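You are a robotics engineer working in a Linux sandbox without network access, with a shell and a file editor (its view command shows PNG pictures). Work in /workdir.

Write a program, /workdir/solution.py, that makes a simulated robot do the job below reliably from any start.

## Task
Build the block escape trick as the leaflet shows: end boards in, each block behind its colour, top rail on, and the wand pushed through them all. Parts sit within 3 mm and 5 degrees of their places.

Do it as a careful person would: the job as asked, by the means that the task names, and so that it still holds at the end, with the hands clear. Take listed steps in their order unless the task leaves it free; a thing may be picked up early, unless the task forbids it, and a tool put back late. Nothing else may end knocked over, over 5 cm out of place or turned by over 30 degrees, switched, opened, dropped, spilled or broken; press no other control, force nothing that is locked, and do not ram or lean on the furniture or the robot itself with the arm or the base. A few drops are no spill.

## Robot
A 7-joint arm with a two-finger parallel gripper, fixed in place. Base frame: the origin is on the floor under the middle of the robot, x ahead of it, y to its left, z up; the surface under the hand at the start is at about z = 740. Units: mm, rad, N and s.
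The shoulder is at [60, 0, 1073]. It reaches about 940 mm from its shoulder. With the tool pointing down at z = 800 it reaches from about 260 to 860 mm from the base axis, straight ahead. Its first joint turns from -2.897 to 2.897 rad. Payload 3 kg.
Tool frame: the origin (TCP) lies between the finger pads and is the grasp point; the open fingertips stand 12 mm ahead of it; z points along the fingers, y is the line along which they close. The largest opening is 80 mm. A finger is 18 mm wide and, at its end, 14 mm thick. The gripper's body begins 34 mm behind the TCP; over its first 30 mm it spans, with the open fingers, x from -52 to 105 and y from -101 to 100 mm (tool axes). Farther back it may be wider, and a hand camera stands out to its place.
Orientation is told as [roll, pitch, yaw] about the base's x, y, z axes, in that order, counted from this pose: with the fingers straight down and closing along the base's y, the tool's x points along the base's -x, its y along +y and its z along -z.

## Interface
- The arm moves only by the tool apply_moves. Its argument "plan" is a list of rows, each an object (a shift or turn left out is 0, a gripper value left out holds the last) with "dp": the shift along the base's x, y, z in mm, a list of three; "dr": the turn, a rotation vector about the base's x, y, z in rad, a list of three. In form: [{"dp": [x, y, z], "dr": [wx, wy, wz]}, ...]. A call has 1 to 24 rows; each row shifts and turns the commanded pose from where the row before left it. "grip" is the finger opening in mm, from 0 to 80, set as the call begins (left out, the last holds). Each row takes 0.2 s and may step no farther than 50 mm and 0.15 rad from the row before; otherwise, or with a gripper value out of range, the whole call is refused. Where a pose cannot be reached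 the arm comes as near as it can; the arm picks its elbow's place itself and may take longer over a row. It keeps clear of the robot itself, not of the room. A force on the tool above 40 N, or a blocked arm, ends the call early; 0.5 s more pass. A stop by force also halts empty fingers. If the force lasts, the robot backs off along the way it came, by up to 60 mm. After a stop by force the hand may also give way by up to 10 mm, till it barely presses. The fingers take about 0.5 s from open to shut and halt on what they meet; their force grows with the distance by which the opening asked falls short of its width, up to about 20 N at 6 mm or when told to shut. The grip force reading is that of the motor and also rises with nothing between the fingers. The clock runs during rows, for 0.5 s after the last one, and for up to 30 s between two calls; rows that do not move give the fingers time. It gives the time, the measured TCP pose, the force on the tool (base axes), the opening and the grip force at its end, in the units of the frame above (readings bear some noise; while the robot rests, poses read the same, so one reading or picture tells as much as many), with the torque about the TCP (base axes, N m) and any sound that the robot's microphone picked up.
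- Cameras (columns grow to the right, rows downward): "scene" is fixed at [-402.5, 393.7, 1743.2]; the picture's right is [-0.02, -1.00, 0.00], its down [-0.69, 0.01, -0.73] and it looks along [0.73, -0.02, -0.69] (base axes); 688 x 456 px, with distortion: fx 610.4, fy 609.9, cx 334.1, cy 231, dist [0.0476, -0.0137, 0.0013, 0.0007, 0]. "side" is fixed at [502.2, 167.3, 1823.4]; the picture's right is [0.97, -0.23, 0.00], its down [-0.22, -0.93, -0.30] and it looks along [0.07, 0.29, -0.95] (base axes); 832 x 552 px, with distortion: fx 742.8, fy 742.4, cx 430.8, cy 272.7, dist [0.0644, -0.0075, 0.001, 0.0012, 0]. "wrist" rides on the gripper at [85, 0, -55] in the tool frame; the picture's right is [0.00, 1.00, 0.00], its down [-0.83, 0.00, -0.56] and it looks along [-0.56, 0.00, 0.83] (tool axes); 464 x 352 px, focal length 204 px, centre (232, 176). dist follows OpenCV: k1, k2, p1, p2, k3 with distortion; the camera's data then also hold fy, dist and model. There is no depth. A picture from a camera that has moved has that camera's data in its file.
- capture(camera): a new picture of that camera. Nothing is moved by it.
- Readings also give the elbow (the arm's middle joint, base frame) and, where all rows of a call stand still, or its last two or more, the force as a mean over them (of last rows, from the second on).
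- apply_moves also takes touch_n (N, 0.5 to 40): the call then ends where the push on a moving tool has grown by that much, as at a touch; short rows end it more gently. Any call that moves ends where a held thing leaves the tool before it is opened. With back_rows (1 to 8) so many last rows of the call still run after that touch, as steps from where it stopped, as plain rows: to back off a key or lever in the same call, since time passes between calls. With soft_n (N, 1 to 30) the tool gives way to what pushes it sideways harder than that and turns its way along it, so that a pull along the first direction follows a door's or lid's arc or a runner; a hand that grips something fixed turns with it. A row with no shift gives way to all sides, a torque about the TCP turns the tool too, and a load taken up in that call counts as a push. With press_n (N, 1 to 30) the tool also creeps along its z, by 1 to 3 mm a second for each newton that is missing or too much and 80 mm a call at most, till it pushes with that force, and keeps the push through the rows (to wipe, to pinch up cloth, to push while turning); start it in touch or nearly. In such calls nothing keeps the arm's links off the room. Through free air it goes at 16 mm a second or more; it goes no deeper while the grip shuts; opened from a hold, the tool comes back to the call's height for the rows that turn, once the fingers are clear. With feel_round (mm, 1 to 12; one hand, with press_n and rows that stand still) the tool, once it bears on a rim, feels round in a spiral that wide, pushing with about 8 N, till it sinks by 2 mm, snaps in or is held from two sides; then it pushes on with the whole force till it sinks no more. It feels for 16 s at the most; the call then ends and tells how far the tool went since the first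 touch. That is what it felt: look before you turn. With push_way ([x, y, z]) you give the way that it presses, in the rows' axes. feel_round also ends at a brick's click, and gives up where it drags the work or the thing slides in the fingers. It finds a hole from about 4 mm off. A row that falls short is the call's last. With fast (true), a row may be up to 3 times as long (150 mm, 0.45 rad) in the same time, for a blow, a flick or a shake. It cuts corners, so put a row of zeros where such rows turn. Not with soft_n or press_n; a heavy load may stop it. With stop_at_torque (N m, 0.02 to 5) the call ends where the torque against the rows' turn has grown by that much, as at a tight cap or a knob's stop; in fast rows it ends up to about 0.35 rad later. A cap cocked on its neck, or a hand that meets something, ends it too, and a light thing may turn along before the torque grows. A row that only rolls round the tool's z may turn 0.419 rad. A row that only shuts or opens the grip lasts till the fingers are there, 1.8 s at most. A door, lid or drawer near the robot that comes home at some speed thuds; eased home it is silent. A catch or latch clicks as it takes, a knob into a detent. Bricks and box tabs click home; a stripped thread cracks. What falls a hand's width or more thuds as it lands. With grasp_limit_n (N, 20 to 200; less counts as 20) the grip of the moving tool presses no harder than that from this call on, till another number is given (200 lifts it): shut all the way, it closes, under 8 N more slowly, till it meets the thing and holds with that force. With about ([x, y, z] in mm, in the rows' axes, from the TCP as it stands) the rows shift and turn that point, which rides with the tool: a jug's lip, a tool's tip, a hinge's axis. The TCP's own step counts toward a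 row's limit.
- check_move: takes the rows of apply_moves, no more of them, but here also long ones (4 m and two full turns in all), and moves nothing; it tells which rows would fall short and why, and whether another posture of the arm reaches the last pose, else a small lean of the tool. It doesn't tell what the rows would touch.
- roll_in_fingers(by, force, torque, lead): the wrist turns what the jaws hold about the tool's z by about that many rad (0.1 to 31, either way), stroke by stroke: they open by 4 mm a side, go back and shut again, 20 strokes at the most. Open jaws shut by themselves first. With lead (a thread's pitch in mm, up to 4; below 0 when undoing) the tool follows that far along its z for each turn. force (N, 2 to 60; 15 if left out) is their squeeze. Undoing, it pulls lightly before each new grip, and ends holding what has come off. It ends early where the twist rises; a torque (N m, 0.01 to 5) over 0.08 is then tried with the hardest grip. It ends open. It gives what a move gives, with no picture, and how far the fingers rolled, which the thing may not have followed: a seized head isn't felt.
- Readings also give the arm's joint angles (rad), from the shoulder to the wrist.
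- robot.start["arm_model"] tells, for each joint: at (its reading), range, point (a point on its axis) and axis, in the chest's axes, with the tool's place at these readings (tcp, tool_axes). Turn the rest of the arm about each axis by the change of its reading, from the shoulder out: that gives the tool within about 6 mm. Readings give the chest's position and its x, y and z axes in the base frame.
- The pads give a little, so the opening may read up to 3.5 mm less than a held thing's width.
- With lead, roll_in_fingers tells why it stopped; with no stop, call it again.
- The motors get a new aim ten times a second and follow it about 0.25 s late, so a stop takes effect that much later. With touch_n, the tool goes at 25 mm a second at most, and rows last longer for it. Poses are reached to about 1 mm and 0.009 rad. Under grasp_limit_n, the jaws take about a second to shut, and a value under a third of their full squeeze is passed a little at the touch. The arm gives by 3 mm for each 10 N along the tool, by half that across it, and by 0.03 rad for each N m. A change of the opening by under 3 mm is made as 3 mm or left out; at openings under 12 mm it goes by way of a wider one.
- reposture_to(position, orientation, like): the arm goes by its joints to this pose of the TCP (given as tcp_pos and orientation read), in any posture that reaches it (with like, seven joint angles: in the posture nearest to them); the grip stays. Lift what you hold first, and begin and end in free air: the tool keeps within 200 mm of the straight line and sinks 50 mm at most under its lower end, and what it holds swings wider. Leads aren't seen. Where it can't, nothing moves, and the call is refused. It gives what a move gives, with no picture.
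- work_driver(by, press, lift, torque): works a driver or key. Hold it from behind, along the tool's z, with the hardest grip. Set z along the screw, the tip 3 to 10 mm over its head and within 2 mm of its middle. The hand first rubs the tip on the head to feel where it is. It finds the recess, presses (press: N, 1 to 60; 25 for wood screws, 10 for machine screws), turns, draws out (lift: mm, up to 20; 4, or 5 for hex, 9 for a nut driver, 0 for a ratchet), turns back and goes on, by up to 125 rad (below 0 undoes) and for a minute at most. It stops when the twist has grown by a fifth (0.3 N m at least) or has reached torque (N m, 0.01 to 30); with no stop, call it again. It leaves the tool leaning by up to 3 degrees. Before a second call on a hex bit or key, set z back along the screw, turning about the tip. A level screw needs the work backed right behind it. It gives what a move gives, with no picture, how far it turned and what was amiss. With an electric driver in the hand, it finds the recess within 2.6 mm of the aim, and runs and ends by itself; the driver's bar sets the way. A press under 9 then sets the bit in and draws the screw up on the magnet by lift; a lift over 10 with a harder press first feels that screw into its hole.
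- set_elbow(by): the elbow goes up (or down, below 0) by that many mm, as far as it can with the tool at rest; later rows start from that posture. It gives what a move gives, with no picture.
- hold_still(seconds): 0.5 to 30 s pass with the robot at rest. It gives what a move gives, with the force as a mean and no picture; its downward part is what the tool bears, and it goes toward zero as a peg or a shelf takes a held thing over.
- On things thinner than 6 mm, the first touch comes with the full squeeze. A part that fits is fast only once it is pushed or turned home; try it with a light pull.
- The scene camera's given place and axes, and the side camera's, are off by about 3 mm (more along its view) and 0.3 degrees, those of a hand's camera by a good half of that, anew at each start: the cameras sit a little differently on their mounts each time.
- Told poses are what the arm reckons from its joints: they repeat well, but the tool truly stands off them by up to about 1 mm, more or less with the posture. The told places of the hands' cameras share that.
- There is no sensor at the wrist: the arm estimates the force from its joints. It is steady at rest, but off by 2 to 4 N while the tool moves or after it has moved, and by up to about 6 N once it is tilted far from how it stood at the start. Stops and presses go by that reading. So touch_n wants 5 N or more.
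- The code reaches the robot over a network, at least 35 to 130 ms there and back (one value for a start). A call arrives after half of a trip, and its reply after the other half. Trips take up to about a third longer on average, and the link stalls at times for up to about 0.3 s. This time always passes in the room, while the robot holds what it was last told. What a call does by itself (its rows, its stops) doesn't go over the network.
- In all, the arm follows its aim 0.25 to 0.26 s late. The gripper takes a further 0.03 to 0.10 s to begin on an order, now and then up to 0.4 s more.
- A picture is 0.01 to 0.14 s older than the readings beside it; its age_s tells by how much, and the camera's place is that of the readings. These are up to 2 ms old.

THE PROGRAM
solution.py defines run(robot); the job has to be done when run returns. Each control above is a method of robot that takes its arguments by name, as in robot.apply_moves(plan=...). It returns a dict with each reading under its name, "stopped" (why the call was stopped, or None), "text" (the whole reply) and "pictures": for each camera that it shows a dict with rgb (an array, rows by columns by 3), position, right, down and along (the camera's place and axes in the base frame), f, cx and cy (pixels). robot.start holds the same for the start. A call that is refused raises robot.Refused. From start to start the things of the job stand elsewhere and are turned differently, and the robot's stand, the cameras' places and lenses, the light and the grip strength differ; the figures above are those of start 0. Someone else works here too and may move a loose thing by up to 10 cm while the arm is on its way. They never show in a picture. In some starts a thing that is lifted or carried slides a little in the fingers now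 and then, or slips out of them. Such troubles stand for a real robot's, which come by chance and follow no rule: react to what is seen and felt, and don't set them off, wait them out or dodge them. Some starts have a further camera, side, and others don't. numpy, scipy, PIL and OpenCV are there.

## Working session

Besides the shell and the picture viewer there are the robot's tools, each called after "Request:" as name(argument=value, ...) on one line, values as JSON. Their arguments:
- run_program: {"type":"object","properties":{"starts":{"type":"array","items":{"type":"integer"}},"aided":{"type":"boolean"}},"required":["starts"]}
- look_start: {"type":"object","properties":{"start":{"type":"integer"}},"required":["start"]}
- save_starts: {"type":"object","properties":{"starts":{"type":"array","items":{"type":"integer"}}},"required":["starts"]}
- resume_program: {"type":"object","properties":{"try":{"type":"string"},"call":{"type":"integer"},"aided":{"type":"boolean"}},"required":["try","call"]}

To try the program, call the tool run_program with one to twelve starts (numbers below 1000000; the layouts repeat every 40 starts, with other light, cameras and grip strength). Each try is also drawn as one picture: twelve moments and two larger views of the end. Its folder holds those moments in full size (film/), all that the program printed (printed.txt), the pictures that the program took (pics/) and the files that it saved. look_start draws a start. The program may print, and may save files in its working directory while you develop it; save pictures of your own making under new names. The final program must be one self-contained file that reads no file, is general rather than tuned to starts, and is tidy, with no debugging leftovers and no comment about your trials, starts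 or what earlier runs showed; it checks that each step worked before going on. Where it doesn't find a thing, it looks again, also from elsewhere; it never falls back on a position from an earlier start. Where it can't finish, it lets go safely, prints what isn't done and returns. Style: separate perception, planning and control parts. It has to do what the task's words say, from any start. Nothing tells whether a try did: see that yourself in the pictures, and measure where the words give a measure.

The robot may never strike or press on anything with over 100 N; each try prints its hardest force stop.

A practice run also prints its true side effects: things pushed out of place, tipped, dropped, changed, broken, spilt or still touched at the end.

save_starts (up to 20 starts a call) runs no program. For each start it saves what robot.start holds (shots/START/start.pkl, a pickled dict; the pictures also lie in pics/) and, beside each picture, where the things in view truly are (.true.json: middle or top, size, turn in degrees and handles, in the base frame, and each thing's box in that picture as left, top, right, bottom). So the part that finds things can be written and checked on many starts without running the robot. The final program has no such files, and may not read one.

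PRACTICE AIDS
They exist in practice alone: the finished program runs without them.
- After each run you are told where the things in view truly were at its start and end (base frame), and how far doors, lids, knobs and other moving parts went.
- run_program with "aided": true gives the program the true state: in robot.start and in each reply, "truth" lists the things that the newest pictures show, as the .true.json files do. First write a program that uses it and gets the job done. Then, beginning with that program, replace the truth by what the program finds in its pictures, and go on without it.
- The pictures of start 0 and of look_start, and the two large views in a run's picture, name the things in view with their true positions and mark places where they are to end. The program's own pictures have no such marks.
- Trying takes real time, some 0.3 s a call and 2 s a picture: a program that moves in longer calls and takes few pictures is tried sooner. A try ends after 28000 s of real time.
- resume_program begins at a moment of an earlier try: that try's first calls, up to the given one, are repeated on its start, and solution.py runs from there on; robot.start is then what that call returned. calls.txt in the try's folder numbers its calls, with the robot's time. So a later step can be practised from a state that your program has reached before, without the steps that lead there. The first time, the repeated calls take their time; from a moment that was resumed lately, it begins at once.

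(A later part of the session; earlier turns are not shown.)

```bash
cd /workdir && cat src/20_perception.py
```

```text
# ======================================================================================
# Perception
# ======================================================================================

LINEAR = ((np.arange(256) / 255) ** 2.2).astype(np.float32)
DARKEST = 0.004
OAK = np.array([1.48, 1.0, 0.49], np.float32)

# Colour in white light; how much white glare may add to it; its spread; its least and greatest log brightness.
PALETTE = {
    'yellow': ((1.0, 0.7, 0.025), 0.1, 0.04, -3, 9),
    'red': ((1.0, 0.048, 0.06), 0.3, 0.045, -4, 9),
    'green': ((0.11, 1.0, 0.27), 0.25, 0.045, -4.3, 9),
    'blue': ((0.033, 0.17, 1.0), 0.4, 0.05, -4, 9),
    'orange': ((1.0, 0.23, 0.018), 0.12, 0.035, -3.5, 9),
    'purple': ((0.41, 0.15, 1.0), 0.5, 0.045, -3.5, 9),
    'oak': ((1.0, 0.625, 0.26), 0.25, 0.035, -2.5, 9),
    'teak': ((1.0, 0.49, 0.15), 0.05, 0.03, -2.5, 0.7),
    'walnut': ((1.0, 0.46, 0.26), 2.5, 0.035, -3.5, -0.5),
    'baize': ((0.25, 1.0, 0.67), 1.5, 0.05, -9, -1.4),
    'black': ((1.0, 1.0, 1.0), 0.0, 0.05, -9, -1.3),
    'grey': ((1.0, 0.92, 0.75), 9.0, 0.03, -1.8, 9),
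    'ivory': ((1.0, 0.88, 0.68), 9.0, 0.04, -1.5, 9),
    'white': ((1.0, 0.95, 0.86), 9.0, 0.035, -0.3, 9),
}


def pick(image, pixels, outside=cv2.BORDER_REPLICATE):
    """The values of an image at these pixels, which have any shape (..., 2)."""
    flat = np.asarray(pixels, np.float32).reshape(-1, 2)
    padded = np.concatenate([flat, np.zeros((1024 - len(flat) % 1024, 2), np.float32)]).reshape(-1, 1024, 2)
    values = cv2.remap(image, padded, None, cv2.INTER_LINEAR, borderMode=outside)
    return values.reshape((-1,) + image.shape[2:])[:len(flat)].reshape(pixels.shape[:-1] + image.shape[2:])


def blurred(image, sigma):
    return cv2.GaussianBlur(image, (0, 0), sigma)


def chroma(light):
    """Hue and saturation as a point of a plane that has white at its origin."""
    roots = np.sqrt(np.asarray(light, np.float32))
    return roots / roots.sum(-1, keepdims=True) @ np.array([[0.866, 0.5], [-0.866, 0.5], [0, -1]], np.float32)


def hue_chart(colour):
    """How well each cell of the chroma plane suits a colour, with glare on it or warmed by light from the table."""
    light, glare, spread = PALETTE[colour][:3]
    warmths = np.linspace(0, 0.8, 5) if colour in BLOCKS else [0]
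    shades = chroma([(np.array(light) + white) * OAK ** warmth
                     for warmth in warmths for white in glare * np.linspace(0, 1, 16) ** 2])
    cells = np.stack(np.meshgrid(*[np.arange(2 * CHART) / CHART - 1] * 2), -1)
    miss = np.min([((cells - shade) ** 2).sum(2) for shade in shades], axis=0)
    return np.exp(-0.5 * miss / spread ** 2).astype(np.float32)


CHART = 80
CHARTS = {colour: hue_chart(colour) for colour in PALETTE}


def colour_cast(views):
    """The colour of the light, from the table, which is the commonest warm colour in the pictures."""
    light = np.concatenate([view.light[20:220:3, 100:360:3].reshape(-1, 3) for view in views]) + 0.1 * DARKEST
    warmth = np.log(light[:, 1] / light[:, 2])
    table = light[warmth > np.percentile(warmth, 85) - 0.3]
    return np.median(table / table[:, 1:2], axis=0) / OAK


class View:
    """A picture of the hand's camera, with the places of the camera and of the hand with what it holds."""

    def __init__(self, picture, tool, gap, mount, cast=1.0, held=Boxes()):
        axes = np.column_stack([picture[key] for key in ('right', 'down', 'along')])
        self.told = frame(*Rotation.from_matrix(axes).as_matrix().T, picture['position'])
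        self.pose = self.told @ mount
        self.tool, self.cast = tool, cast
        self.focal = picture['f']
        self.centre = np.array([picture['cx'], picture['cy']]) - 0.5
        self.light = LINEAR[picture['rgb']]
        self.size = np.array(self.light.shape[1::-1])
        self.hand = (fingers(gap) + PALM + held).at(tool)
        self.free = self.beside_hand()
        self.level = np.median(self.light[self.free > 0].mean(1))

    @property
    def eye(self):
        return self.pose[:3, 3]

    def pixels(self, seen):
        """The pixels of points that are given in the camera's frame."""
        return seen[..., :2] * (self.focal / np.maximum(seen[..., 2:], 1)) + self.centre.astype(seen.dtype)

    def project(self, points):
        return self.pixels(carry(inverse(self.pose), points))

    def frames(self, pixels, margin=3):
        return ((pixels > margin) & (pixels < self.size - 1 - margin)).all(-1)

    def beside_hand(self):
        free = np.ones(self.light.shape[:2], np.float32)
        for corners in self.project(self.hand.grown(1.0).corners()).reshape(-1, 8, 2):
            cv2.fillConvexPoly(free, cv2.convexHull(np.round(corners).astype(np.int32)), 0)
        return free

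    def hues(self):
        """For each pixel, its cell in the hue charts and its log brightness."""
        light = blurred(self.light, 0.8) / np.float32(self.cast * self.level) + 0.01
        return (chroma(light) + 1) * CHART, np.log(light.mean(2))

    def likeness(self, colour):
        """How well each pixel has that colour, from 0 to 1."""
        if colour == 'vivid':
            return np.max([self.likeness(name) for name in BLOCKS], axis=0)
        cells, brightness = self.hues()
        beyond = brightness - np.clip(brightness, *PALETTE[colour][3:])
        return pick(CHARTS[colour], cells) * np.exp(-0.5 * (beyond / 0.3) ** 2)

    def evidence(self, colour, sigma):
        """A blurred map of a colour or, without one, of the edges' doubled angle; then whether it is in sight."""
        return self.layers(colour, 2 ** (round(2 * np.log2(np.clip(sigma, 0.7, 16))) / 2))

    @functools.lru_cache(maxsize=30)
    def layers(self, colour, sigma):
        if colour:
            layers = [blurred(self.likeness(colour), sigma)]
        else:
            smooth = np.log(blurred(self.light, sigma) + DARKEST)
            dx, dy = (cv2.Sobel(smooth, -1, k, 1 - k, scale=(sigma + 0.5) / 8) for k in (1, 0))
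            xx, xy, yy = ((first * second) @ np.ones(3, np.float32) for first, second in ((dx, dx), (dx, dy), (dy, dy)))
            layers = [layer / (xx + yy + 0.15 ** 2) for layer in (yy - xx, -2 * xy)]
        return cv2.merge([layer * self.free for layer in layers] + [self.free])


def worth_of(group, eyes):
    """The worth of the samples as seen from these eyes, which are given in the same frame."""
    a, b = (eyes @ group[key].T - (group['point'] * group[key]).sum(1) for key in ('face', 'other'))
    squareness = np.minimum(a, b) / np.linalg.norm(eyes, axis=1, keepdims=True)
    return np.clip(4 * squareness - 0.6, 0, 1) * group['crease'] + (a * b < 0) * group['outline']


def rate(shape, poses, views, blur, thin=1, blockers=Boxes()):
    """For each pose: how much the pictures speak for the shape there, and the worth of the samples in sight."""
    gain, sight = np.zeros((2, len(poses)))
    for view in views:
        seen = (inverse(view.pose) @ poses).astype(np.float32)
        depth = seen[:, 2, 3]
        margin = -shape.radius * view.focal / np.maximum(depth, 1)[:, None]
        chosen = np.nonzero((depth > 0) & view.frames(view.pixels(seen[:, :3, 3]), margin))[0]
        for part in np.array_split(chosen, len(chosen) // 1500 + 1) if len(chosen) else ():
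            axes, centres = seen[part, :3, :3], seen[part, None, :3, 3]
            eyes = -(centres @ axes)[:, 0]
            sigma = blur * view.focal / max(np.median(depth[chosen]), 60)
            for colour, group in [(None, shape.edges[::thin]), *shape.colours.items()]:
                points = group['point'] @ axes.transpose(0, 2, 1) + centres
                worth = worth_of(group, eyes) * ~blockers.hide(carry(poses[0], group['point']), view.eye)
                if colour:
                    found = pick(view.evidence(colour, 0.7 * sigma), view.pixels(points), cv2.BORDER_CONSTANT)
                    value = found[..., 0] - (0.7 if colour == 'oak' else 0.35) * (worth > 0) * found[..., 1]
                    worth = worth * shape.colour_worth
                else:
                    run = group['tangent'] @ axes.transpose(0, 2, 1)
                    u, v = (run[..., k] * points[..., 2] - points[..., k] * run[..., 2] for k in (0, 1))
                    size = u * u + v * v + 1e-6
                    out = group['radius'][:, None] * unit(group['face'] + group['other']) @ axes.transpose(0, 2, 1)
                    found = pick(view.evidence(None, sigma), view.pixels(points + out), cv2.BORDER_CONSTANT)
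                    value = ((u * u - v * v) * found[..., 0] + 2 * u * v * found[..., 1]) / size - 0.2 * found[..., 2]
                    worth = worth * thin
                gain[part] += (worth * value).sum(1)
                sight[part] += (np.maximum(worth, 0) * found[..., -1]).sum(1)
    return gain, sight


def spun(poses, changes):
    """Each pose with each change, a shift and then a turn about its own origin, as an array (poses, changes, 4, 4)."""
    result = np.repeat(poses[:, None], len(changes), axis=1)
    result[..., :3, :3] = Rotation.from_rotvec(changes[:, 3:]).as_matrix() @ result[..., :3, :3]
    result[..., :3, 3] += changes[:, :3]
    return result


# Three ways each in which a pose may change, as rows of a shift and a turn.
SLIDING, TIPPING = np.eye(6)[[0, 1, 5]], np.eye(6)[[2, 3, 4]]


def steps_of(shape, freedom, sizes):
    """All mixtures of steps of these sizes in three ways; a turn is measured by how far the shape's corners go."""
    return np.array(list(itertools.product(sizes, repeat=3))) @ freedom / np.repeat([1, shape.radius], 3)


def resting_poses(shape, places, step, rests):
    """Ways for the shape to lie on the table at these places, turned in steps that move its corners by about step."""
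    poses, moves = [], np.column_stack([places, np.full(len(places), TABLE), np.zeros((len(places), 3))])
    for rest in rests:
        halves = shape.distance(rest, turn(Z * np.pi) @ rest)[1] < 0.1
        period = np.pi if halves else 2 * np.pi
        angles = np.linspace(0, period, int(period * max(shape.radius / step, 3)) + 1, endpoint=False)
        poses.append(spun(np.array([turn(Z * angle) @ rest for angle in angles]), moves).reshape(-1, 4, 4))
    return np.concatenate(poses)


def disc(centre, radius, step):
    grid = np.mgrid[-radius:radius + 0.1:step, -radius:radius + 0.1:step].reshape(2, -1).T
    return grid[np.linalg.norm(grid, axis=1) <= radius + 0.1] + centre[:2]


class Ground:
    """The height of the table, or of what stands on it, at each place."""
    CELL, EXTENT = 2.0, 1200.0

    def __init__(self, boxes=Boxes()):
        self.heights = np.full([int(2 * self.EXTENT / self.CELL)] * 2, TABLE, np.float32)
        for corners in sorted(boxes.corners().reshape(-1, 8, 3), key=lambda c: c[:, 2].max()):
            cv2.fillConvexPoly(self.heights, cv2.convexHull(self.cells(corners)), corners[:, 2].max())

    def cells(self, points):
        return np.clip(np.round((points[..., :2] + self.EXTENT) / self.CELL), 0, len(self.heights) - 1).astype(np.int32)

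    def under(self, points):
        cells = self.cells(points)
        return self.heights[cells[..., 1], cells[..., 0]]

    def settle(self, shape, poses):
        """The poses, raised or lowered till the shape lies flat on the ground; long things bridge the gaps."""
        reach = max(shape.solids.halves[0, 0] - 20, 0)
        axis = poses[..., None, :3, 3] + np.arange(-reach, reach + 1, 9)[:, None] * poses[..., None, :3, 0]
        poses[..., 2, 3] = self.under(axis).max(-1) - (poses[..., 2, :3] @ shape.solids.corners().T).min(-1)
        return poses

    def prop(self, shape, poses):
        """The poses, raised or lowered till a corner of the shape stands on the ground."""
        corners = shape.solids.grown(-1).corners() @ poses[:, :3, :3].transpose(0, 2, 1) + poses[:, None, :3, 3]
        poses[:, 2, 3] += (self.under(corners) - corners[..., 2]).max(1) + 1
        return poses


def distinct(shape, poses, gain, count, spacing):
    """The best of the poses, none of them near a better one."""
    order, best = np.argsort(-gain)[:6000], []
    while len(order) and len(best) < count:
        best.append(poses[order[0]])
        change = poses[order] - best[-1]
        unlike = np.abs(change[:, :3, 3]).max(1) + shape.radius * np.abs(change[:, :3, :3]).max((1, 2))
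        order = order[unlike > spacing]
    return np.array(best)


def search(shape, poses, step, views, ground=None, freedoms=(SLIDING,), blockers=Boxes()):
    """The best few of these poses, each improved by ever finer steps in the ways that it is free to change."""
    gain, _ = rate(shape, poses, views, 0.5 * step, 1 + len(shape.edges) // 70, blockers)
    count = np.clip(len(poses) // 200, 8, 600)
    best = distinct(shape, poses, gain, count, 2 * step)
    while step > 0.7:
        step, count = 0.7 * step, max(count // 2, 5)
        for freedom in freedoms:
            tried = spun(best, steps_of(shape, freedom, (0, -step, step)))
            if ground:
                ground.settle(shape, tried)
            gain = rate(shape, tried.reshape(-1, 4, 4), views, 0.5 * step, 2, blockers)[0].reshape(len(best), -1)
            best = tried[range(len(best)), gain.argmax(1)]
        best = distinct(shape, best, gain.max(1), count, 4)
    return best


class Contour:
    """The edges that a shape at a pose shows in a view, and the edges of the picture near them."""

    def __init__(self, shape, pose, view, blockers, reach):
        edges = placed(shape.edges, pose)
        ray = unit(view.eye - edges['point'])
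        facing = np.stack([(ray * edges[key]).sum(1) for key in ('face', 'other')])
        both = facing.min(0) > 0.03
        worth = np.where(both, edges['crease'], edges['outline']) * (facing.max(0) > 0.1)
        out = edges['face'] + edges['other']
        across = unit(np.cross(ray, edges['tangent']))
        across *= np.where((across * out).sum(1, keepdims=True) < 0, -1, 1)
        points = edges['point'] + edges['radius'][:, None] * np.where(both[:, None], unit(out), across)
        pixels = view.project(points)
        tangents = view.project(points + edges['tangent']) - pixels
        distance = np.linalg.norm(points - view.eye, axis=1)
        keep = (worth > 0) & view.frames(pixels) & (np.linalg.norm(tangents, axis=1) * distance > 0.25 * view.focal)
        keep &= ~(blockers + view.hand.grown(0.7)).hide(points + ray * 1.5, view.eye)
        if not shape.convex:
            keep &= ~shape.solids.at(pose).grown(-0.6).hide(points, view.eye)
        self.view, self.index = view, np.nonzero(keep)[0]
        self.points, self.pixels, self.worth = points[keep], pixels[keep], worth[keep]
        self.tangents = unit(tangents[keep])
        self.normals = self.tangents @ np.array([[0, 1], [-1, 0]])
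        self.offsets, self.strengths = self.steps_across(reach)

    def steps_across(self, reach):
        """How far from each sample the picture has steps of colour (in pixels), and how clear they are."""
        span = np.arange(-reach - 1.5, reach + 1.51, 0.5)
        grid = self.pixels[:, None] + span[:, None] * self.normals[:, None]
        profile = sum(pick(self.view.light, grid + k * self.tangents[:, None]) for k in (-1.3, 0, 1.3)) / 3
        level = profile.mean(1, keepdims=True) + DARKEST
        slope = np.linalg.norm((profile[:, 4:] - profile[:, :-4] + profile[:, 3:-1] - profile[:, 1:-3]) / level, axis=2)
        before, peak, after = slope[:, :-2], slope[:, 1:-1], slope[:, 2:]
        offsets = span[3:-3] + np.clip(0.25 * (after - before) / np.maximum(2 * peak - before - after, 1e-6), -0.3, 0.3)
        return offsets, (peak >= before) * (peak > after) * peak ** 2 / (peak ** 2 + 0.6 ** 2)

    def slopes(self, origin):
        """How the samples move along their normals as the thing moves, and as the camera does."""
        axes = self.view.pose[:3, :3]
        seen = (self.points - self.view.eye) @ axes
        depthwise = -(self.normals * seen[:, :2]).sum(1) / seen[:, 2]
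        own = np.column_stack([self.normals, depthwise]) * self.view.focal / seen[:, 2:]
        base = own @ axes.T
        return np.hstack([base, np.cross(self.points - origin, base), -own, -np.cross(seen, own)])


def slack(shifts, turns, axes=np.eye(3)):
    """The stiffness that holds a pose to within so many mm along, and degrees about, the axes."""
    both = np.kron(np.eye(2), axes)
    return both @ np.diag(np.concatenate([shifts, np.multiply(turns, DEG)]) ** -2.0) @ both.T


RESTING = slack((10, 10, 1), (0.3, 0.3, 10))
ASKEW = slack((10, 10, 6), (15, 15, 10))
RIGID = slack([1e-3] * 3, [1e-4] * 3)


class Fit:
    """The pose of a shape that lays its edges on those of the pictures; the camera's mount may give too."""

    def __init__(self, shape, start, views, stiffness=RESTING, blockers=Boxes(), blur=2.0, mount=RIGID):
        self.pose, self.mount = start, np.zeros(6)
        prior = np.block([[stiffness, np.zeros((6, 6))], [np.zeros((6, 6)), mount]])
        for width in np.geomspace(blur, 0.6, 4 + round(blur)):
            contours = [Contour(shape, self.pose, view, blockers, np.ceil(2.5 * width + 0.5)) for view in views]
            slopes = np.concatenate([c.slopes(self.pose[:3, 3]) for c in contours])
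            offsets, strengths, worth = (np.concatenate([getattr(c, key) for c in contours])
                                         for key in ('offsets', 'strengths', 'worth'))
            so_far = np.concatenate([*difference(start, self.pose), self.mount])
            step = np.zeros(12)
            for _ in range(5):
                chance = strengths * np.exp(-0.5 * ((offsets - (slopes @ step)[:, None]) / width) ** 2)
                found = chance.sum(1)
                aims = (chance * offsets).sum(1) / (found + 1e-9)
                weights = worth * found / (found + 0.3) / max(width, 1.0) ** 2
                information = (slopes.T * weights) @ slopes + prior
                step = np.linalg.solve(information, slopes.T @ (weights * aims) - prior @ so_far)
            self.pose = displaced(self.pose, step[:3], step[3:6])
            self.mount += step[6:]
            for view in views:
                view.pose = view.pose @ shift(*step[6:9]) @ turn(step[9:])
        self.contours, self.misses, self.weights = contours, aims - slopes @ step, weights
        self.seen = worth.sum()
        self.match = (worth * np.minimum(found, 1)).sum() / max(self.seen, 1e-9)
        self.spread = np.sqrt(np.diag(np.linalg.inv(information)))[:6]
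```

```bash
cd /workdir && cat src/10_geometry.py src/15_shapes.py
```

```text
"""Builds the block escape trick: end boards, blocks, top rail, wand.

Geometry    poses, boxes, and the shapes of the parts and of the hand
Perception  finds things in pictures and fits their shapes to the edges seen
Planning    chooses grasps, places, viewpoints and paths that are clear and within reach
Control     moves the arm, and runs and checks the steps of the job

Lengths are in mm, angles in rad; a pose is a 4 x 4 matrix in the base frame.
"""
import contextlib
import functools
import itertools

import cv2
import numpy as np
from scipy.spatial.transform import Rotation


# ======================================================================================
# Geometry
# ======================================================================================

X, Y, Z = np.eye(3)
DEG = np.pi / 180
TABLE = 740.0


def unit(v):
    return v / np.maximum(np.linalg.norm(v, axis=-1, keepdims=True), 1e-9)


def wrap(angle, period=2 * np.pi):
    return (angle + period / 2) % period - period / 2


def shift(x=0.0, y=0.0, z=0.0):
    pose = np.eye(4)
    pose[:3, 3] = x, y, z
    return pose


def turn(rotation_vector):
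    pose = np.eye(4)
    pose[:3, :3] = cv2.Rodrigues(np.asarray(rotation_vector, float))[0]
    return pose


def upright(x, y, z, yaw):
    return shift(x, y, z) @ turn(Z * yaw)


def frame(x_axis, y_axis, z_axis, origin):
    pose = np.eye(4)
    pose[:3] = np.column_stack([x_axis, y_axis, z_axis, origin])
    return pose


def inverse(pose):
    return np.linalg.inv(pose)


def carry(pose, points):
    return np.asarray(points, float) @ pose[:3, :3].T + pose[:3, 3]


def yaw_of(pose):
    return np.arctan2(pose[1, 0], pose[0, 0])


def difference(start, end):
    """The shift and the rotation vector, in base axes, that lead from one pose to another."""
    return end[:3, 3] - start[:3, 3], Rotation.from_matrix(end[:3, :3] @ start[:3, :3].T).as_rotvec()


def displaced(pose, move, spin):
    """The pose, shifted and turned about its own origin."""
    result = turn(spin) @ pose
    result[:3, 3] = pose[:3, 3] + move
    return result


def apart(a, b):
    """The distance and the angle between two poses."""
    move, spin = difference(a, b)
    return np.linalg.norm(move), np.linalg.norm(spin)


class Boxes:
    """A set of oriented boxes."""

    def __init__(self, poses=(), halves=()):
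        self.poses = np.reshape(poses, (-1, 4, 4)).astype(float)
        self.halves = np.reshape(halves, (-1, 3)).astype(float)

    @staticmethod
    def spanning(*spans):
        """Boxes given as (x0, x1, y0, y1, z0, z1)."""
        spans = np.reshape(spans, (-1, 3, 2))
        return Boxes([shift(*s.mean(1)) for s in spans], np.ptp(spans, axis=2) / 2)

    @staticmethod
    def rod(x0, x1, radius):
        """A round bar along x, as an octagon."""
        slab = Boxes.spanning((x0, x1, -radius, radius, -0.4 * radius, 0.4 * radius))
        return sum((slab.at(turn(X * k * np.pi / 4)) for k in range(4)), Boxes())

    def __add__(self, other):
        return Boxes(np.concatenate([self.poses, other.poses]), np.concatenate([self.halves, other.halves]))

    def at(self, pose):
        return Boxes(pose @ self.poses, self.halves)

    def grown(self, margin):
        return Boxes(self.poses, np.maximum(self.halves + margin, 0.01))

    def corners(self):
        signs = np.array(list(itertools.product((-1, 1), repeat=3)))
        local = signs * self.halves[:, None]
        return (local @ self.poses[:, :3, :3].transpose(0, 2, 1) + self.poses[:, None, :3, 3]).reshape(-1, 3)

    def hide(self, points, eye):
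        """Which of the points cannot be seen from the eye."""
        axes, centres = self.poses[:, :3, :3], self.poses[:, None, :3, 3]
        origin, ray = (points - centres) @ axes, (eye - points) @ axes
        ray[np.abs(ray) < 1e-9] = 1e-9
        a, b = (-self.halves[:, None] - origin) / ray, (self.halves[:, None] - origin) / ray
        enter, leave = np.minimum(a, b).max(2), np.maximum(a, b).min(2)
        return ((enter < leave) & (leave > 0) & (enter < 1)).any(0)

    def clearance(self, poses, others, far=30.0):
        """For these boxes at each of the poses, the gap to the others, up to far."""
        poses = np.reshape(poses, (-1, 4, 4))
        result = np.full(len(poses), far, np.float32)
        into_others = inverse(others.poses)[:, :3].astype(np.float32)
        own_halves, other_halves = self.halves.T.astype(np.float32), others.halves.T.astype(np.float32)
        reach = np.linalg.norm(own_halves, axis=0)[:, None] + np.float32(far)
        for first in range(0, len(poses), 400):
            mine = (poses[first:first + 400, None] @ self.poses).astype(np.float32)
            offsets = np.array([mine[..., 3] @ into_others[:, axis].T for axis in range(3)])
            outside = np.maximum(np.abs(offsets) - other_halves[:, None, None], 0)
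            n, m, k = np.nonzero((outside * outside).sum(0) < reach ** 2)
            axes = np.ascontiguousarray((into_others[k, :, :3] @ mine[n, m, :3, :3]).T)
            np.minimum.at(result, first + n, separation(axes, offsets[:, n, m, k], own_halves[:, m], other_halves[:, k]))
        return result


def separation(axes, offset, a, b):
    """The widest gap along any separating axis between boxes of halves a, given in the frames of boxes of halves b."""
    size, one, two = np.abs(axes), [1, 2, 0], [2, 0, 1]
    along_a = np.abs((axes * offset).sum(1)) - a - (size * b).sum(1)
    along_b = np.abs(offset) - b - (size * a[:, None]).sum(0)
    across = (np.abs(offset[two] * axes[:, one] - offset[one] * axes[:, two]) - b[one] * size[:, two] - b[two] * size[:, one]
              - a[one, None] * size[two] - a[two, None] * size[one] - 0.01) / np.sqrt(np.maximum(1 - axes * axes, 1e-6))
    return np.maximum(np.maximum(along_a, along_b).max(0), across.max((0, 1)))


# The hand, in the tool frame.
TOOL_DOWN = np.diag([-1.0, 1.0, -1.0, 1.0])
CAMERA_TILT = np.arcsin(0.563)
CAMERA_MOUNT = frame(Y, [-np.cos(CAMERA_TILT), 0, -np.sin(CAMERA_TILT)],
                     [-np.sin(CAMERA_TILT), 0, np.cos(CAMERA_TILT)], [85, 0, -55])
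PALM = Boxes.spanning((-28, 28, -101, 101, -100, -36))
HAND_BODY = (PALM + Boxes.spanning((-52, 0, -40, 40, -100, -44), (28, 80, -15, 15, -110, -66),
                                   (-55, 55, -55, 55, -290, -100))
             + Boxes.spanning((-22, 22, -14, 14, -34, -5)).at(CAMERA_MOUNT))
MAX_GAP = 80.0


def fingers(gap, wider=0.0):
    """The fingers at an opening, or all the room that they take between it and a wider one."""
    g, h = gap / 2, (gap + wider) / 2
    one = Boxes.spanning((-9, 9, g, h + 14, -9, 12), (-10.5, 10.5, g + 2, h + 20, -19, -9),
                         (-10.5, 10.5, g + 5, h + 27, -36, -19))
    return one + one.at(turn(Z * np.pi))


def tool_pose(position, yaw, pitch=0.0, roll=0.0):
    """A pose of the tool; a pitch above 0 raises the camera's side."""
    return shift(*position) @ turn(Z * yaw) @ turn(Y * pitch) @ turn(X * roll) @ TOOL_DOWN
# What a camera sees of a thing is told by samples: points on its edges, and spots of known colour.
# A sample has a worth where just one of its two faces is seen (outline), and one where both are (crease).
SAMPLE = np.dtype([('point', 'f4', 3), ('tangent', 'f4', 3), ('face', 'f4', 3), ('other', 'f4', 3),
                   ('radius', 'f4'), ('outline', 'f4'), ('crease', 'f4')])


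def samples(points, tangent, face, other, radius=0.0, outline=1.0, crease=0.5):
    result = np.zeros(len(points), SAMPLE)
    result['point'] = points - radius * (np.asarray(face) + other)
    for key, value in zip(SAMPLE.names[1:], (tangent, face, other, radius, outline, crease)):
        result[key] = value
    return result


def line(start, end, step, *faces, **kind):
    count = max(2, round(np.linalg.norm(end - start) / step))
    shares = (np.arange(count)[:, None] + 0.7) / (count + 0.4)
    return samples(start + shares * (end - start), unit(end - start), *faces, **kind)


def ring(centre, face, radius, count, rounding=0.0):
    """A circle on a face or, with a rounding, the end of a rod."""
    angles = (np.arange(count)[:, None] + 0.5) * 2 * np.pi / count
    out = np.cos(angles) * Y + np.sin(angles) * np.cross(face, Y)
    return samples(centre + radius * out, np.cross(face, out), face, out if rounding else face, rounding,
                   crease=0.0 if rounding else 1.0)


def rectangle(length, width, x=0.0):
    return np.array([(-1, -1), (1, -1), (1, 1), (-1, 1)]) * (length / 2, width / 2) + (x, 0)


def sides(polygon):
    """The sides of a polygon as (start, end, normal); the normals point out if it runs anticlockwise."""
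    corners = np.column_stack([polygon, np.zeros(len(polygon))])
    return [(a, b, np.cross(unit(b - a), Z)) for a, b in zip(corners, np.roll(corners, -1, 0))]


def rim(polygon, z, step, face=Z, **kind):
    return np.concatenate([line(a + Z * z, b + Z * z, step, face, out, **kind) for a, b, out in sides(polygon)])


def border(polygon, z, step, face=Z):
    """A rim that counts only while its face is seen."""
    return np.concatenate([line(a + Z * z, b + Z * z, step, face, face, crease=1.0) for a, b, _ in sides(polygon)])


def prism(polygon, height, step, radius=1.0):
    walls = sides(polygon)
    edges = [rim(polygon, way * height / 2, step, way * Z, radius=radius) for way in (-1, 1)]
    for (_, corner, out), (_, _, next_out) in zip(walls, walls[1:] + walls[:1]):
        convex = float(np.cross(out, next_out)[2] > 0)
        edges.append(line(corner - Z * height / 2, corner + Z * height / 2, step, out, next_out,
                          radius=radius * convex, outline=convex))
    return np.concatenate(edges)


def spots(xs, ys, zs, face=Z, worth=1.0):
    return samples(np.array(list(itertools.product(xs, ys, zs)), float), 0, face, face, crease=worth)


def halo(edges, distance):
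    """Spots just outside the outline, where the thing's own colour speaks against it."""
    points = edges['point'] + distance * (edges['face'] + edges['other'])
    return samples(points, 0, edges['face'], edges['other'], outline=-1.0, crease=0.0)


def placed(group, pose):
    group = group.copy()
    group['point'] = carry(pose, group['point'])
    for key in ('tangent', 'face', 'other'):
        group[key] = group[key] @ pose[:3, :3].T
    return group


class Shape:
    """A kind of thing.

    solids bound it; edges and colours are its samples, and telling weighs the colours against the edges.
    It looks the same after half a turn about each of the flips.
    Its rests are the directions in it that may point up when it lies flat; its leans, when it is propped on something.
    Its lookalikes are the changes of pose that leave most of its edges where they were.
    It is searched for on a grid of that step, and counts as seen from the least rating on.
    """

    def __init__(self, solids, edges, colours, step, least, flips=(Z,), rests=(Z,), leans=(), telling=0.5):
        self.solids, self.step, self.least = solids, step, least
        self.edges = np.concatenate(edges)
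        self.colours = {name: np.concatenate(groups) for name, groups in colours.items()}
        self.colour_worth = telling * len(self.edges) / sum(map(len, self.colours.values()))
        self.symmetries = [np.eye(4)] + [turn(axis * np.pi) for axis in flips]
        self.rests, self.leans = ([self.standing(unit(up)) for up in ups] for ups in (rests, leans))
        self.radius = np.linalg.norm(solids.corners(), axis=1).max()
        self.lookalikes, self.convex = [np.eye(4)], len(solids.poses) == 1

    def standing(self, up):
        """The pose in which that direction points up, and the lowest corner is at the height 0."""
        pose = turn(unit(np.cross(up, Z)) * np.arccos(up[2]))
        return shift(z=-self.solids.at(pose).corners()[:, 2].min()) @ pose

    def nearest(self, pose, other):
        """Of the poses that symmetry makes the same as this one, that which is turned most like the other."""
        return max((pose @ symmetry for symmetry in self.symmetries), key=lambda p: np.sum(p[:3, :3] * other[:3, :3]))

    def distance(self, pose, other):
        return apart(self.nearest(pose, other), other)


def joined(members, step, least):
    """One shape made of several, given with their poses, less the samples that are hidden from most sides."""
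    solids = sum((shape.solids.at(pose) for shape, pose in members), Boxes())
    eyes = [300 * np.array([np.cos(side), np.sin(side), 1.3]) for side in np.arange(8) * np.pi / 4]

    def exposed(group, pose):
        group = placed(group, pose)
        return group[np.mean([solids.grown(-0.6).hide(group['point'], eye) for eye in eyes], axis=0) < 0.7]

    colours = {}
    for shape, pose in members:
        for colour, group in shape.colours.items():
            colours.setdefault(colour, []).append(exposed(group, pose))
    return Shape(solids, [exposed(shape.edges, pose) for shape, pose in members], colours, step, least, flips=(), telling=1.0)


QUARTER = np.pi / 2
CUBE, PITCH = 32.0, 36.0
POCKET_X = (np.arange(6) - 2.5) * PITCH
SLOT_X, DOT_Y, PLINTH_TOP = 117.5, -33.0, 15.0
SHOULDER_Z = 14.5
WAND_END, WAND_RADIUS, WAND_BAND = 147.0, 6.0, 112.0
LONG_LEANS = [Z + slope * X for slope in (0.09, 0.18, 0.29, 0.42)]

# How high the parts sit in the plinth's frame.
BLOCK_Z, BOARD_Z = PLINTH_TOP + 11, PLINTH_TOP + 16
RAIL_Z, WAND_Z = BOARD_Z + SHOULDER_Z + 6.2, BLOCK_Z - 1


def bore(centre, length):
    """The chamfered mouths of a hole for the wand."""
    return np.concatenate([ring(centre + way * X * (length / 2 - depth), way * X, radius, count)
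                           for way in (-1, 1) for radius, depth, count in ((6.9, 1.4, 18), (8.4, 0, 8))])


def block_shape(colour):
    edges = prism(rectangle(CUBE, CUBE), CUBE, 4)
    faces = [placed(spots((-10, 10), (-10, 10), [CUBE / 2]), turn(r * QUARTER)) for r in (0 * X, X, 2 * X, -X, Y, -Y)]
    shape = Shape(Boxes([shift()], [CUBE / 2] * 3), [edges, bore(0 * X, CUBE)],
                  {colour: faces + [halo(prism(rectangle(CUBE, CUBE), CUBE, 16), 6)]}, step=8, least=0.22,
                  flips=(X, Y, Z), rests=(Z, X), leans=(Z + 0.4 * Y, Z + Y, Z + 0.4 * X, Z + X, X + 0.4 * Z), telling=2.5)
    shape.symmetries += [symmetry @ turn(X * QUARTER) for symmetry in shape.symmetries]
    shape.lookalikes += [turn(Y * QUARTER), turn(Z * QUARTER)]
    return shape


def board_shape():
    half = [(22, -28.5), (22, SHOULDER_Z), (10, SHOULDER_Z), (10, 28.5)]
    edges = placed(prism(np.array(half + [(-y, z) for y, z in half[::-1]]), 12, 4, 1.4), frame(Y, Z, X, (0, 0, 0)))
    faces = [spots([0], (-16, 16), [SHOULDER_Z]), spots([0], (-5, 5), [28.5])]
    for way in (-1, 1):
        faces += [spots([6 * way], (-15, 15), (-20, -5, 9), way * X), spots([6 * way], [0], [20], way * X),
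                  spots([0], [22 * way], (-18, -4, 9), way * Y)]
    return Shape(Boxes.spanning((-6, 6, -22, 22, -28.5, SHOULDER_Z), (-6, 6, -10, 10, SHOULDER_Z, 28.5)),
                 [edges, bore(Z * (BLOCK_Z - BOARD_Z), 12)], {'oak': faces}, step=5, least=0.15,
                 rests=(Z, X, Y), leans=[X + slope * axis for axis in (Y, Z) for slope in (-0.8, -0.35, 0.35, 0.8)], telling=0.3)


def rail_shape():
    edges = prism(rectangle(268, 38), 12, 7)
    mortises = [border(rectangle(14, 22, x), way * 6, 3, way * Z) for x in (-SLOT_X, SLOT_X) for way in (-1, 1)]
    along = np.linspace(-100, 100, 8)
    faces = [spots(along, (-10, 10), [6 * way], way * Z) for way in (-1, 1)]
    faces += [spots(along, [19 * way], [0], way * Y) for way in (-1, 1)]
    return Shape(Boxes.spanning((-134, 134, -19, 19, -6, 6)), [edges] + mortises,
                 {'teak': faces + [halo(edges[3::8], 7)]}, step=8, least=0.3, flips=(X, Y, Z),
                 rests=(Z, Y), leans=LONG_LEANS + [Z + 0.35 * Y, Z + 0.8 * Y])


def wand_shape():
    r = WAND_RADIUS
    edges = [line(r * (a + b) - X * (WAND_END - r), r * (a + b) + X * (WAND_END - r), 6, a, b, radius=r, crease=0.0)
             for a in (Y, -Y) for b in (Z, -Z)]
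    for way in (-1, 1):
        band = ring(way * X * WAND_BAND, X, r, 16)
        band['face'] = band['other'] = unit(band['point'] * (0, 1, 1))
        edges += [band, ring(way * X * WAND_END, way * X, r, 32, rounding=3.7)]

    def core(xs, ys=(0,), worth=1.0):
        return [spots(end * np.array(xs), ys, [0], way * Z, worth) for way in (-1, 1) for end in (-1, 1)]

    colours = {'black': core(np.linspace(7, 105, 8), worth=1.5), 'white': core([130], (-16, 16), -1.5),
               'ivory': core(np.linspace(116, 144, 8), worth=1.5) + core((151, 154), worth=-1.5)}
    shape = Shape(Boxes.rod(-WAND_END, WAND_END, r), edges, colours, step=7, least=0.22, leans=LONG_LEANS)
    shape.symmetries = [flip @ turn(X * roll * DEG) for flip in shape.symmetries for roll in range(0, 360, 10)]
    shape.convex = True
    return shape


def plinth_shape(dots=('vivid',) * 6):
    top = rim(rectangle(274, 94), PLINTH_TOP, 10, radius=1.6)
    edges = [top, rim(rectangle(214.6, 34.6)[::-1], PLINTH_TOP, 9, radius=1.0)]
    edges += [rim(rectangle(14.6, 46.6, x)[::-1], PLINTH_TOP, 5, radius=1.0) for x in (-SLOT_X, SLOT_X)]
    edges += [ring(np.array([x, DOT_Y, PLINTH_TOP + 0.2]), Z, 7.9, 14) for x in POCKET_X]
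    wood = [spots(np.linspace(-125, 125, 8), [33], [PLINTH_TOP]), spots((-122, 122), [-35], [PLINTH_TOP]),
            spots(POCKET_X, [0], [PLINTH_TOP]), halo(top[2::5], 14)]
    colours = {'walnut': wood}
    for x, colour in zip(POCKET_X, dots):
        colours.setdefault(colour, []).append(spots([x], [DOT_Y], [PLINTH_TOP], worth=3.0))
    shape = Shape(Boxes.spanning((-140, 140, -50, 50, -15, PLINTH_TOP)), edges, colours, step=16, least=0.3, flips=())
    shape.lookalikes = [shift(x) @ turn(Z * angle) for x in (0, -PITCH, PITCH) for angle in (0, np.pi)]
    return shape


def tray_shape(length, width, felt, *fittings):
    """A shallow tray; its origin is on the table."""
    x, y, wall, height = length / 2, width / 2, 6, 12.5
    solids = Boxes.spanning((-x, x, -y, y, 0, 6), (-x, wall - x, -y, y, 0, height), (x - wall, x, -y, y, 0, height),
                            (-x, x, -y, wall - y, 0, height), (-x, x, y - wall, y, 0, height), *fittings)
    outer = rim(rectangle(length, width), height, 12)
    floor = spots(np.linspace(18 - x, x - 18, 6), np.linspace(15 - y, y - 15, 5), [6])
    return Shape(solids, [outer, border(rectangle(length - 2 * wall, width - 2 * wall), height, 12)],
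                 {felt: [floor, halo(outer[1::4], 8)]}, step=20, least=0.25)


def basket_shape():
    """The washing basket with its load; its origin is on the table."""
    outer = rim(rectangle(300, 230), 85, 14)
    outer = outer[(np.abs(outer['point'][:, :2]) < (125, 90)).any(1)]
    lip = halo(outer[::2], -5)
    return Shape(Boxes.spanning((-150, 150, -115, 115, 0, 85), (-130, 130, -95, 95, 85, 148)), [outer],
                 {'grey': [samples(lip['point'] + 5 * Z, 0, Z, Z, crease=1.0), halo(outer[1::3], 12)],
                  'red': [spots((-50, 0, 50), (-35, 35), [70])]}, step=30, least=0.35)


def leaflet_shape():
    """The leaflet on its stand; its origin is on the table, under the middle of its lower edge."""
    sheet = turn(X * 63 * DEG) @ shift(y=148.5)
    outer = rim(rectangle(420, 297), 0, 16)
    paper = [spots(np.linspace(-195, 195, 7), np.linspace(-135, 135, 6), [0]), halo(outer[2::4], 18)]
    return Shape(Boxes.spanning((-210, 210, -148.5, 148.5, -3, 0)).at(sheet) + Boxes.spanning((-210, 210, 70, 193, 0, 135)),
                 [placed(outer, sheet)], {'white': [placed(group, sheet) for group in paper]}, step=40, least=0.4, flips=())


BLOCKS = {colour: block_shape(colour) for colour in ('yellow', 'red', 'green', 'blue', 'orange', 'purple')}
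BOARD, RAIL, WAND, PLINTH = board_shape(), rail_shape(), wand_shape(), plinth_shape()
BLOCK_TRAY = tray_shape(220, 215, 'grey')
WAND_TRAY = tray_shape(320, 115, 'baize', (-91, -79, -45, 45, 6, 16), (79, 91, -45, 45, 6, 16))
BASKET, LEAFLET = basket_shape(), leaflet_shape()
```

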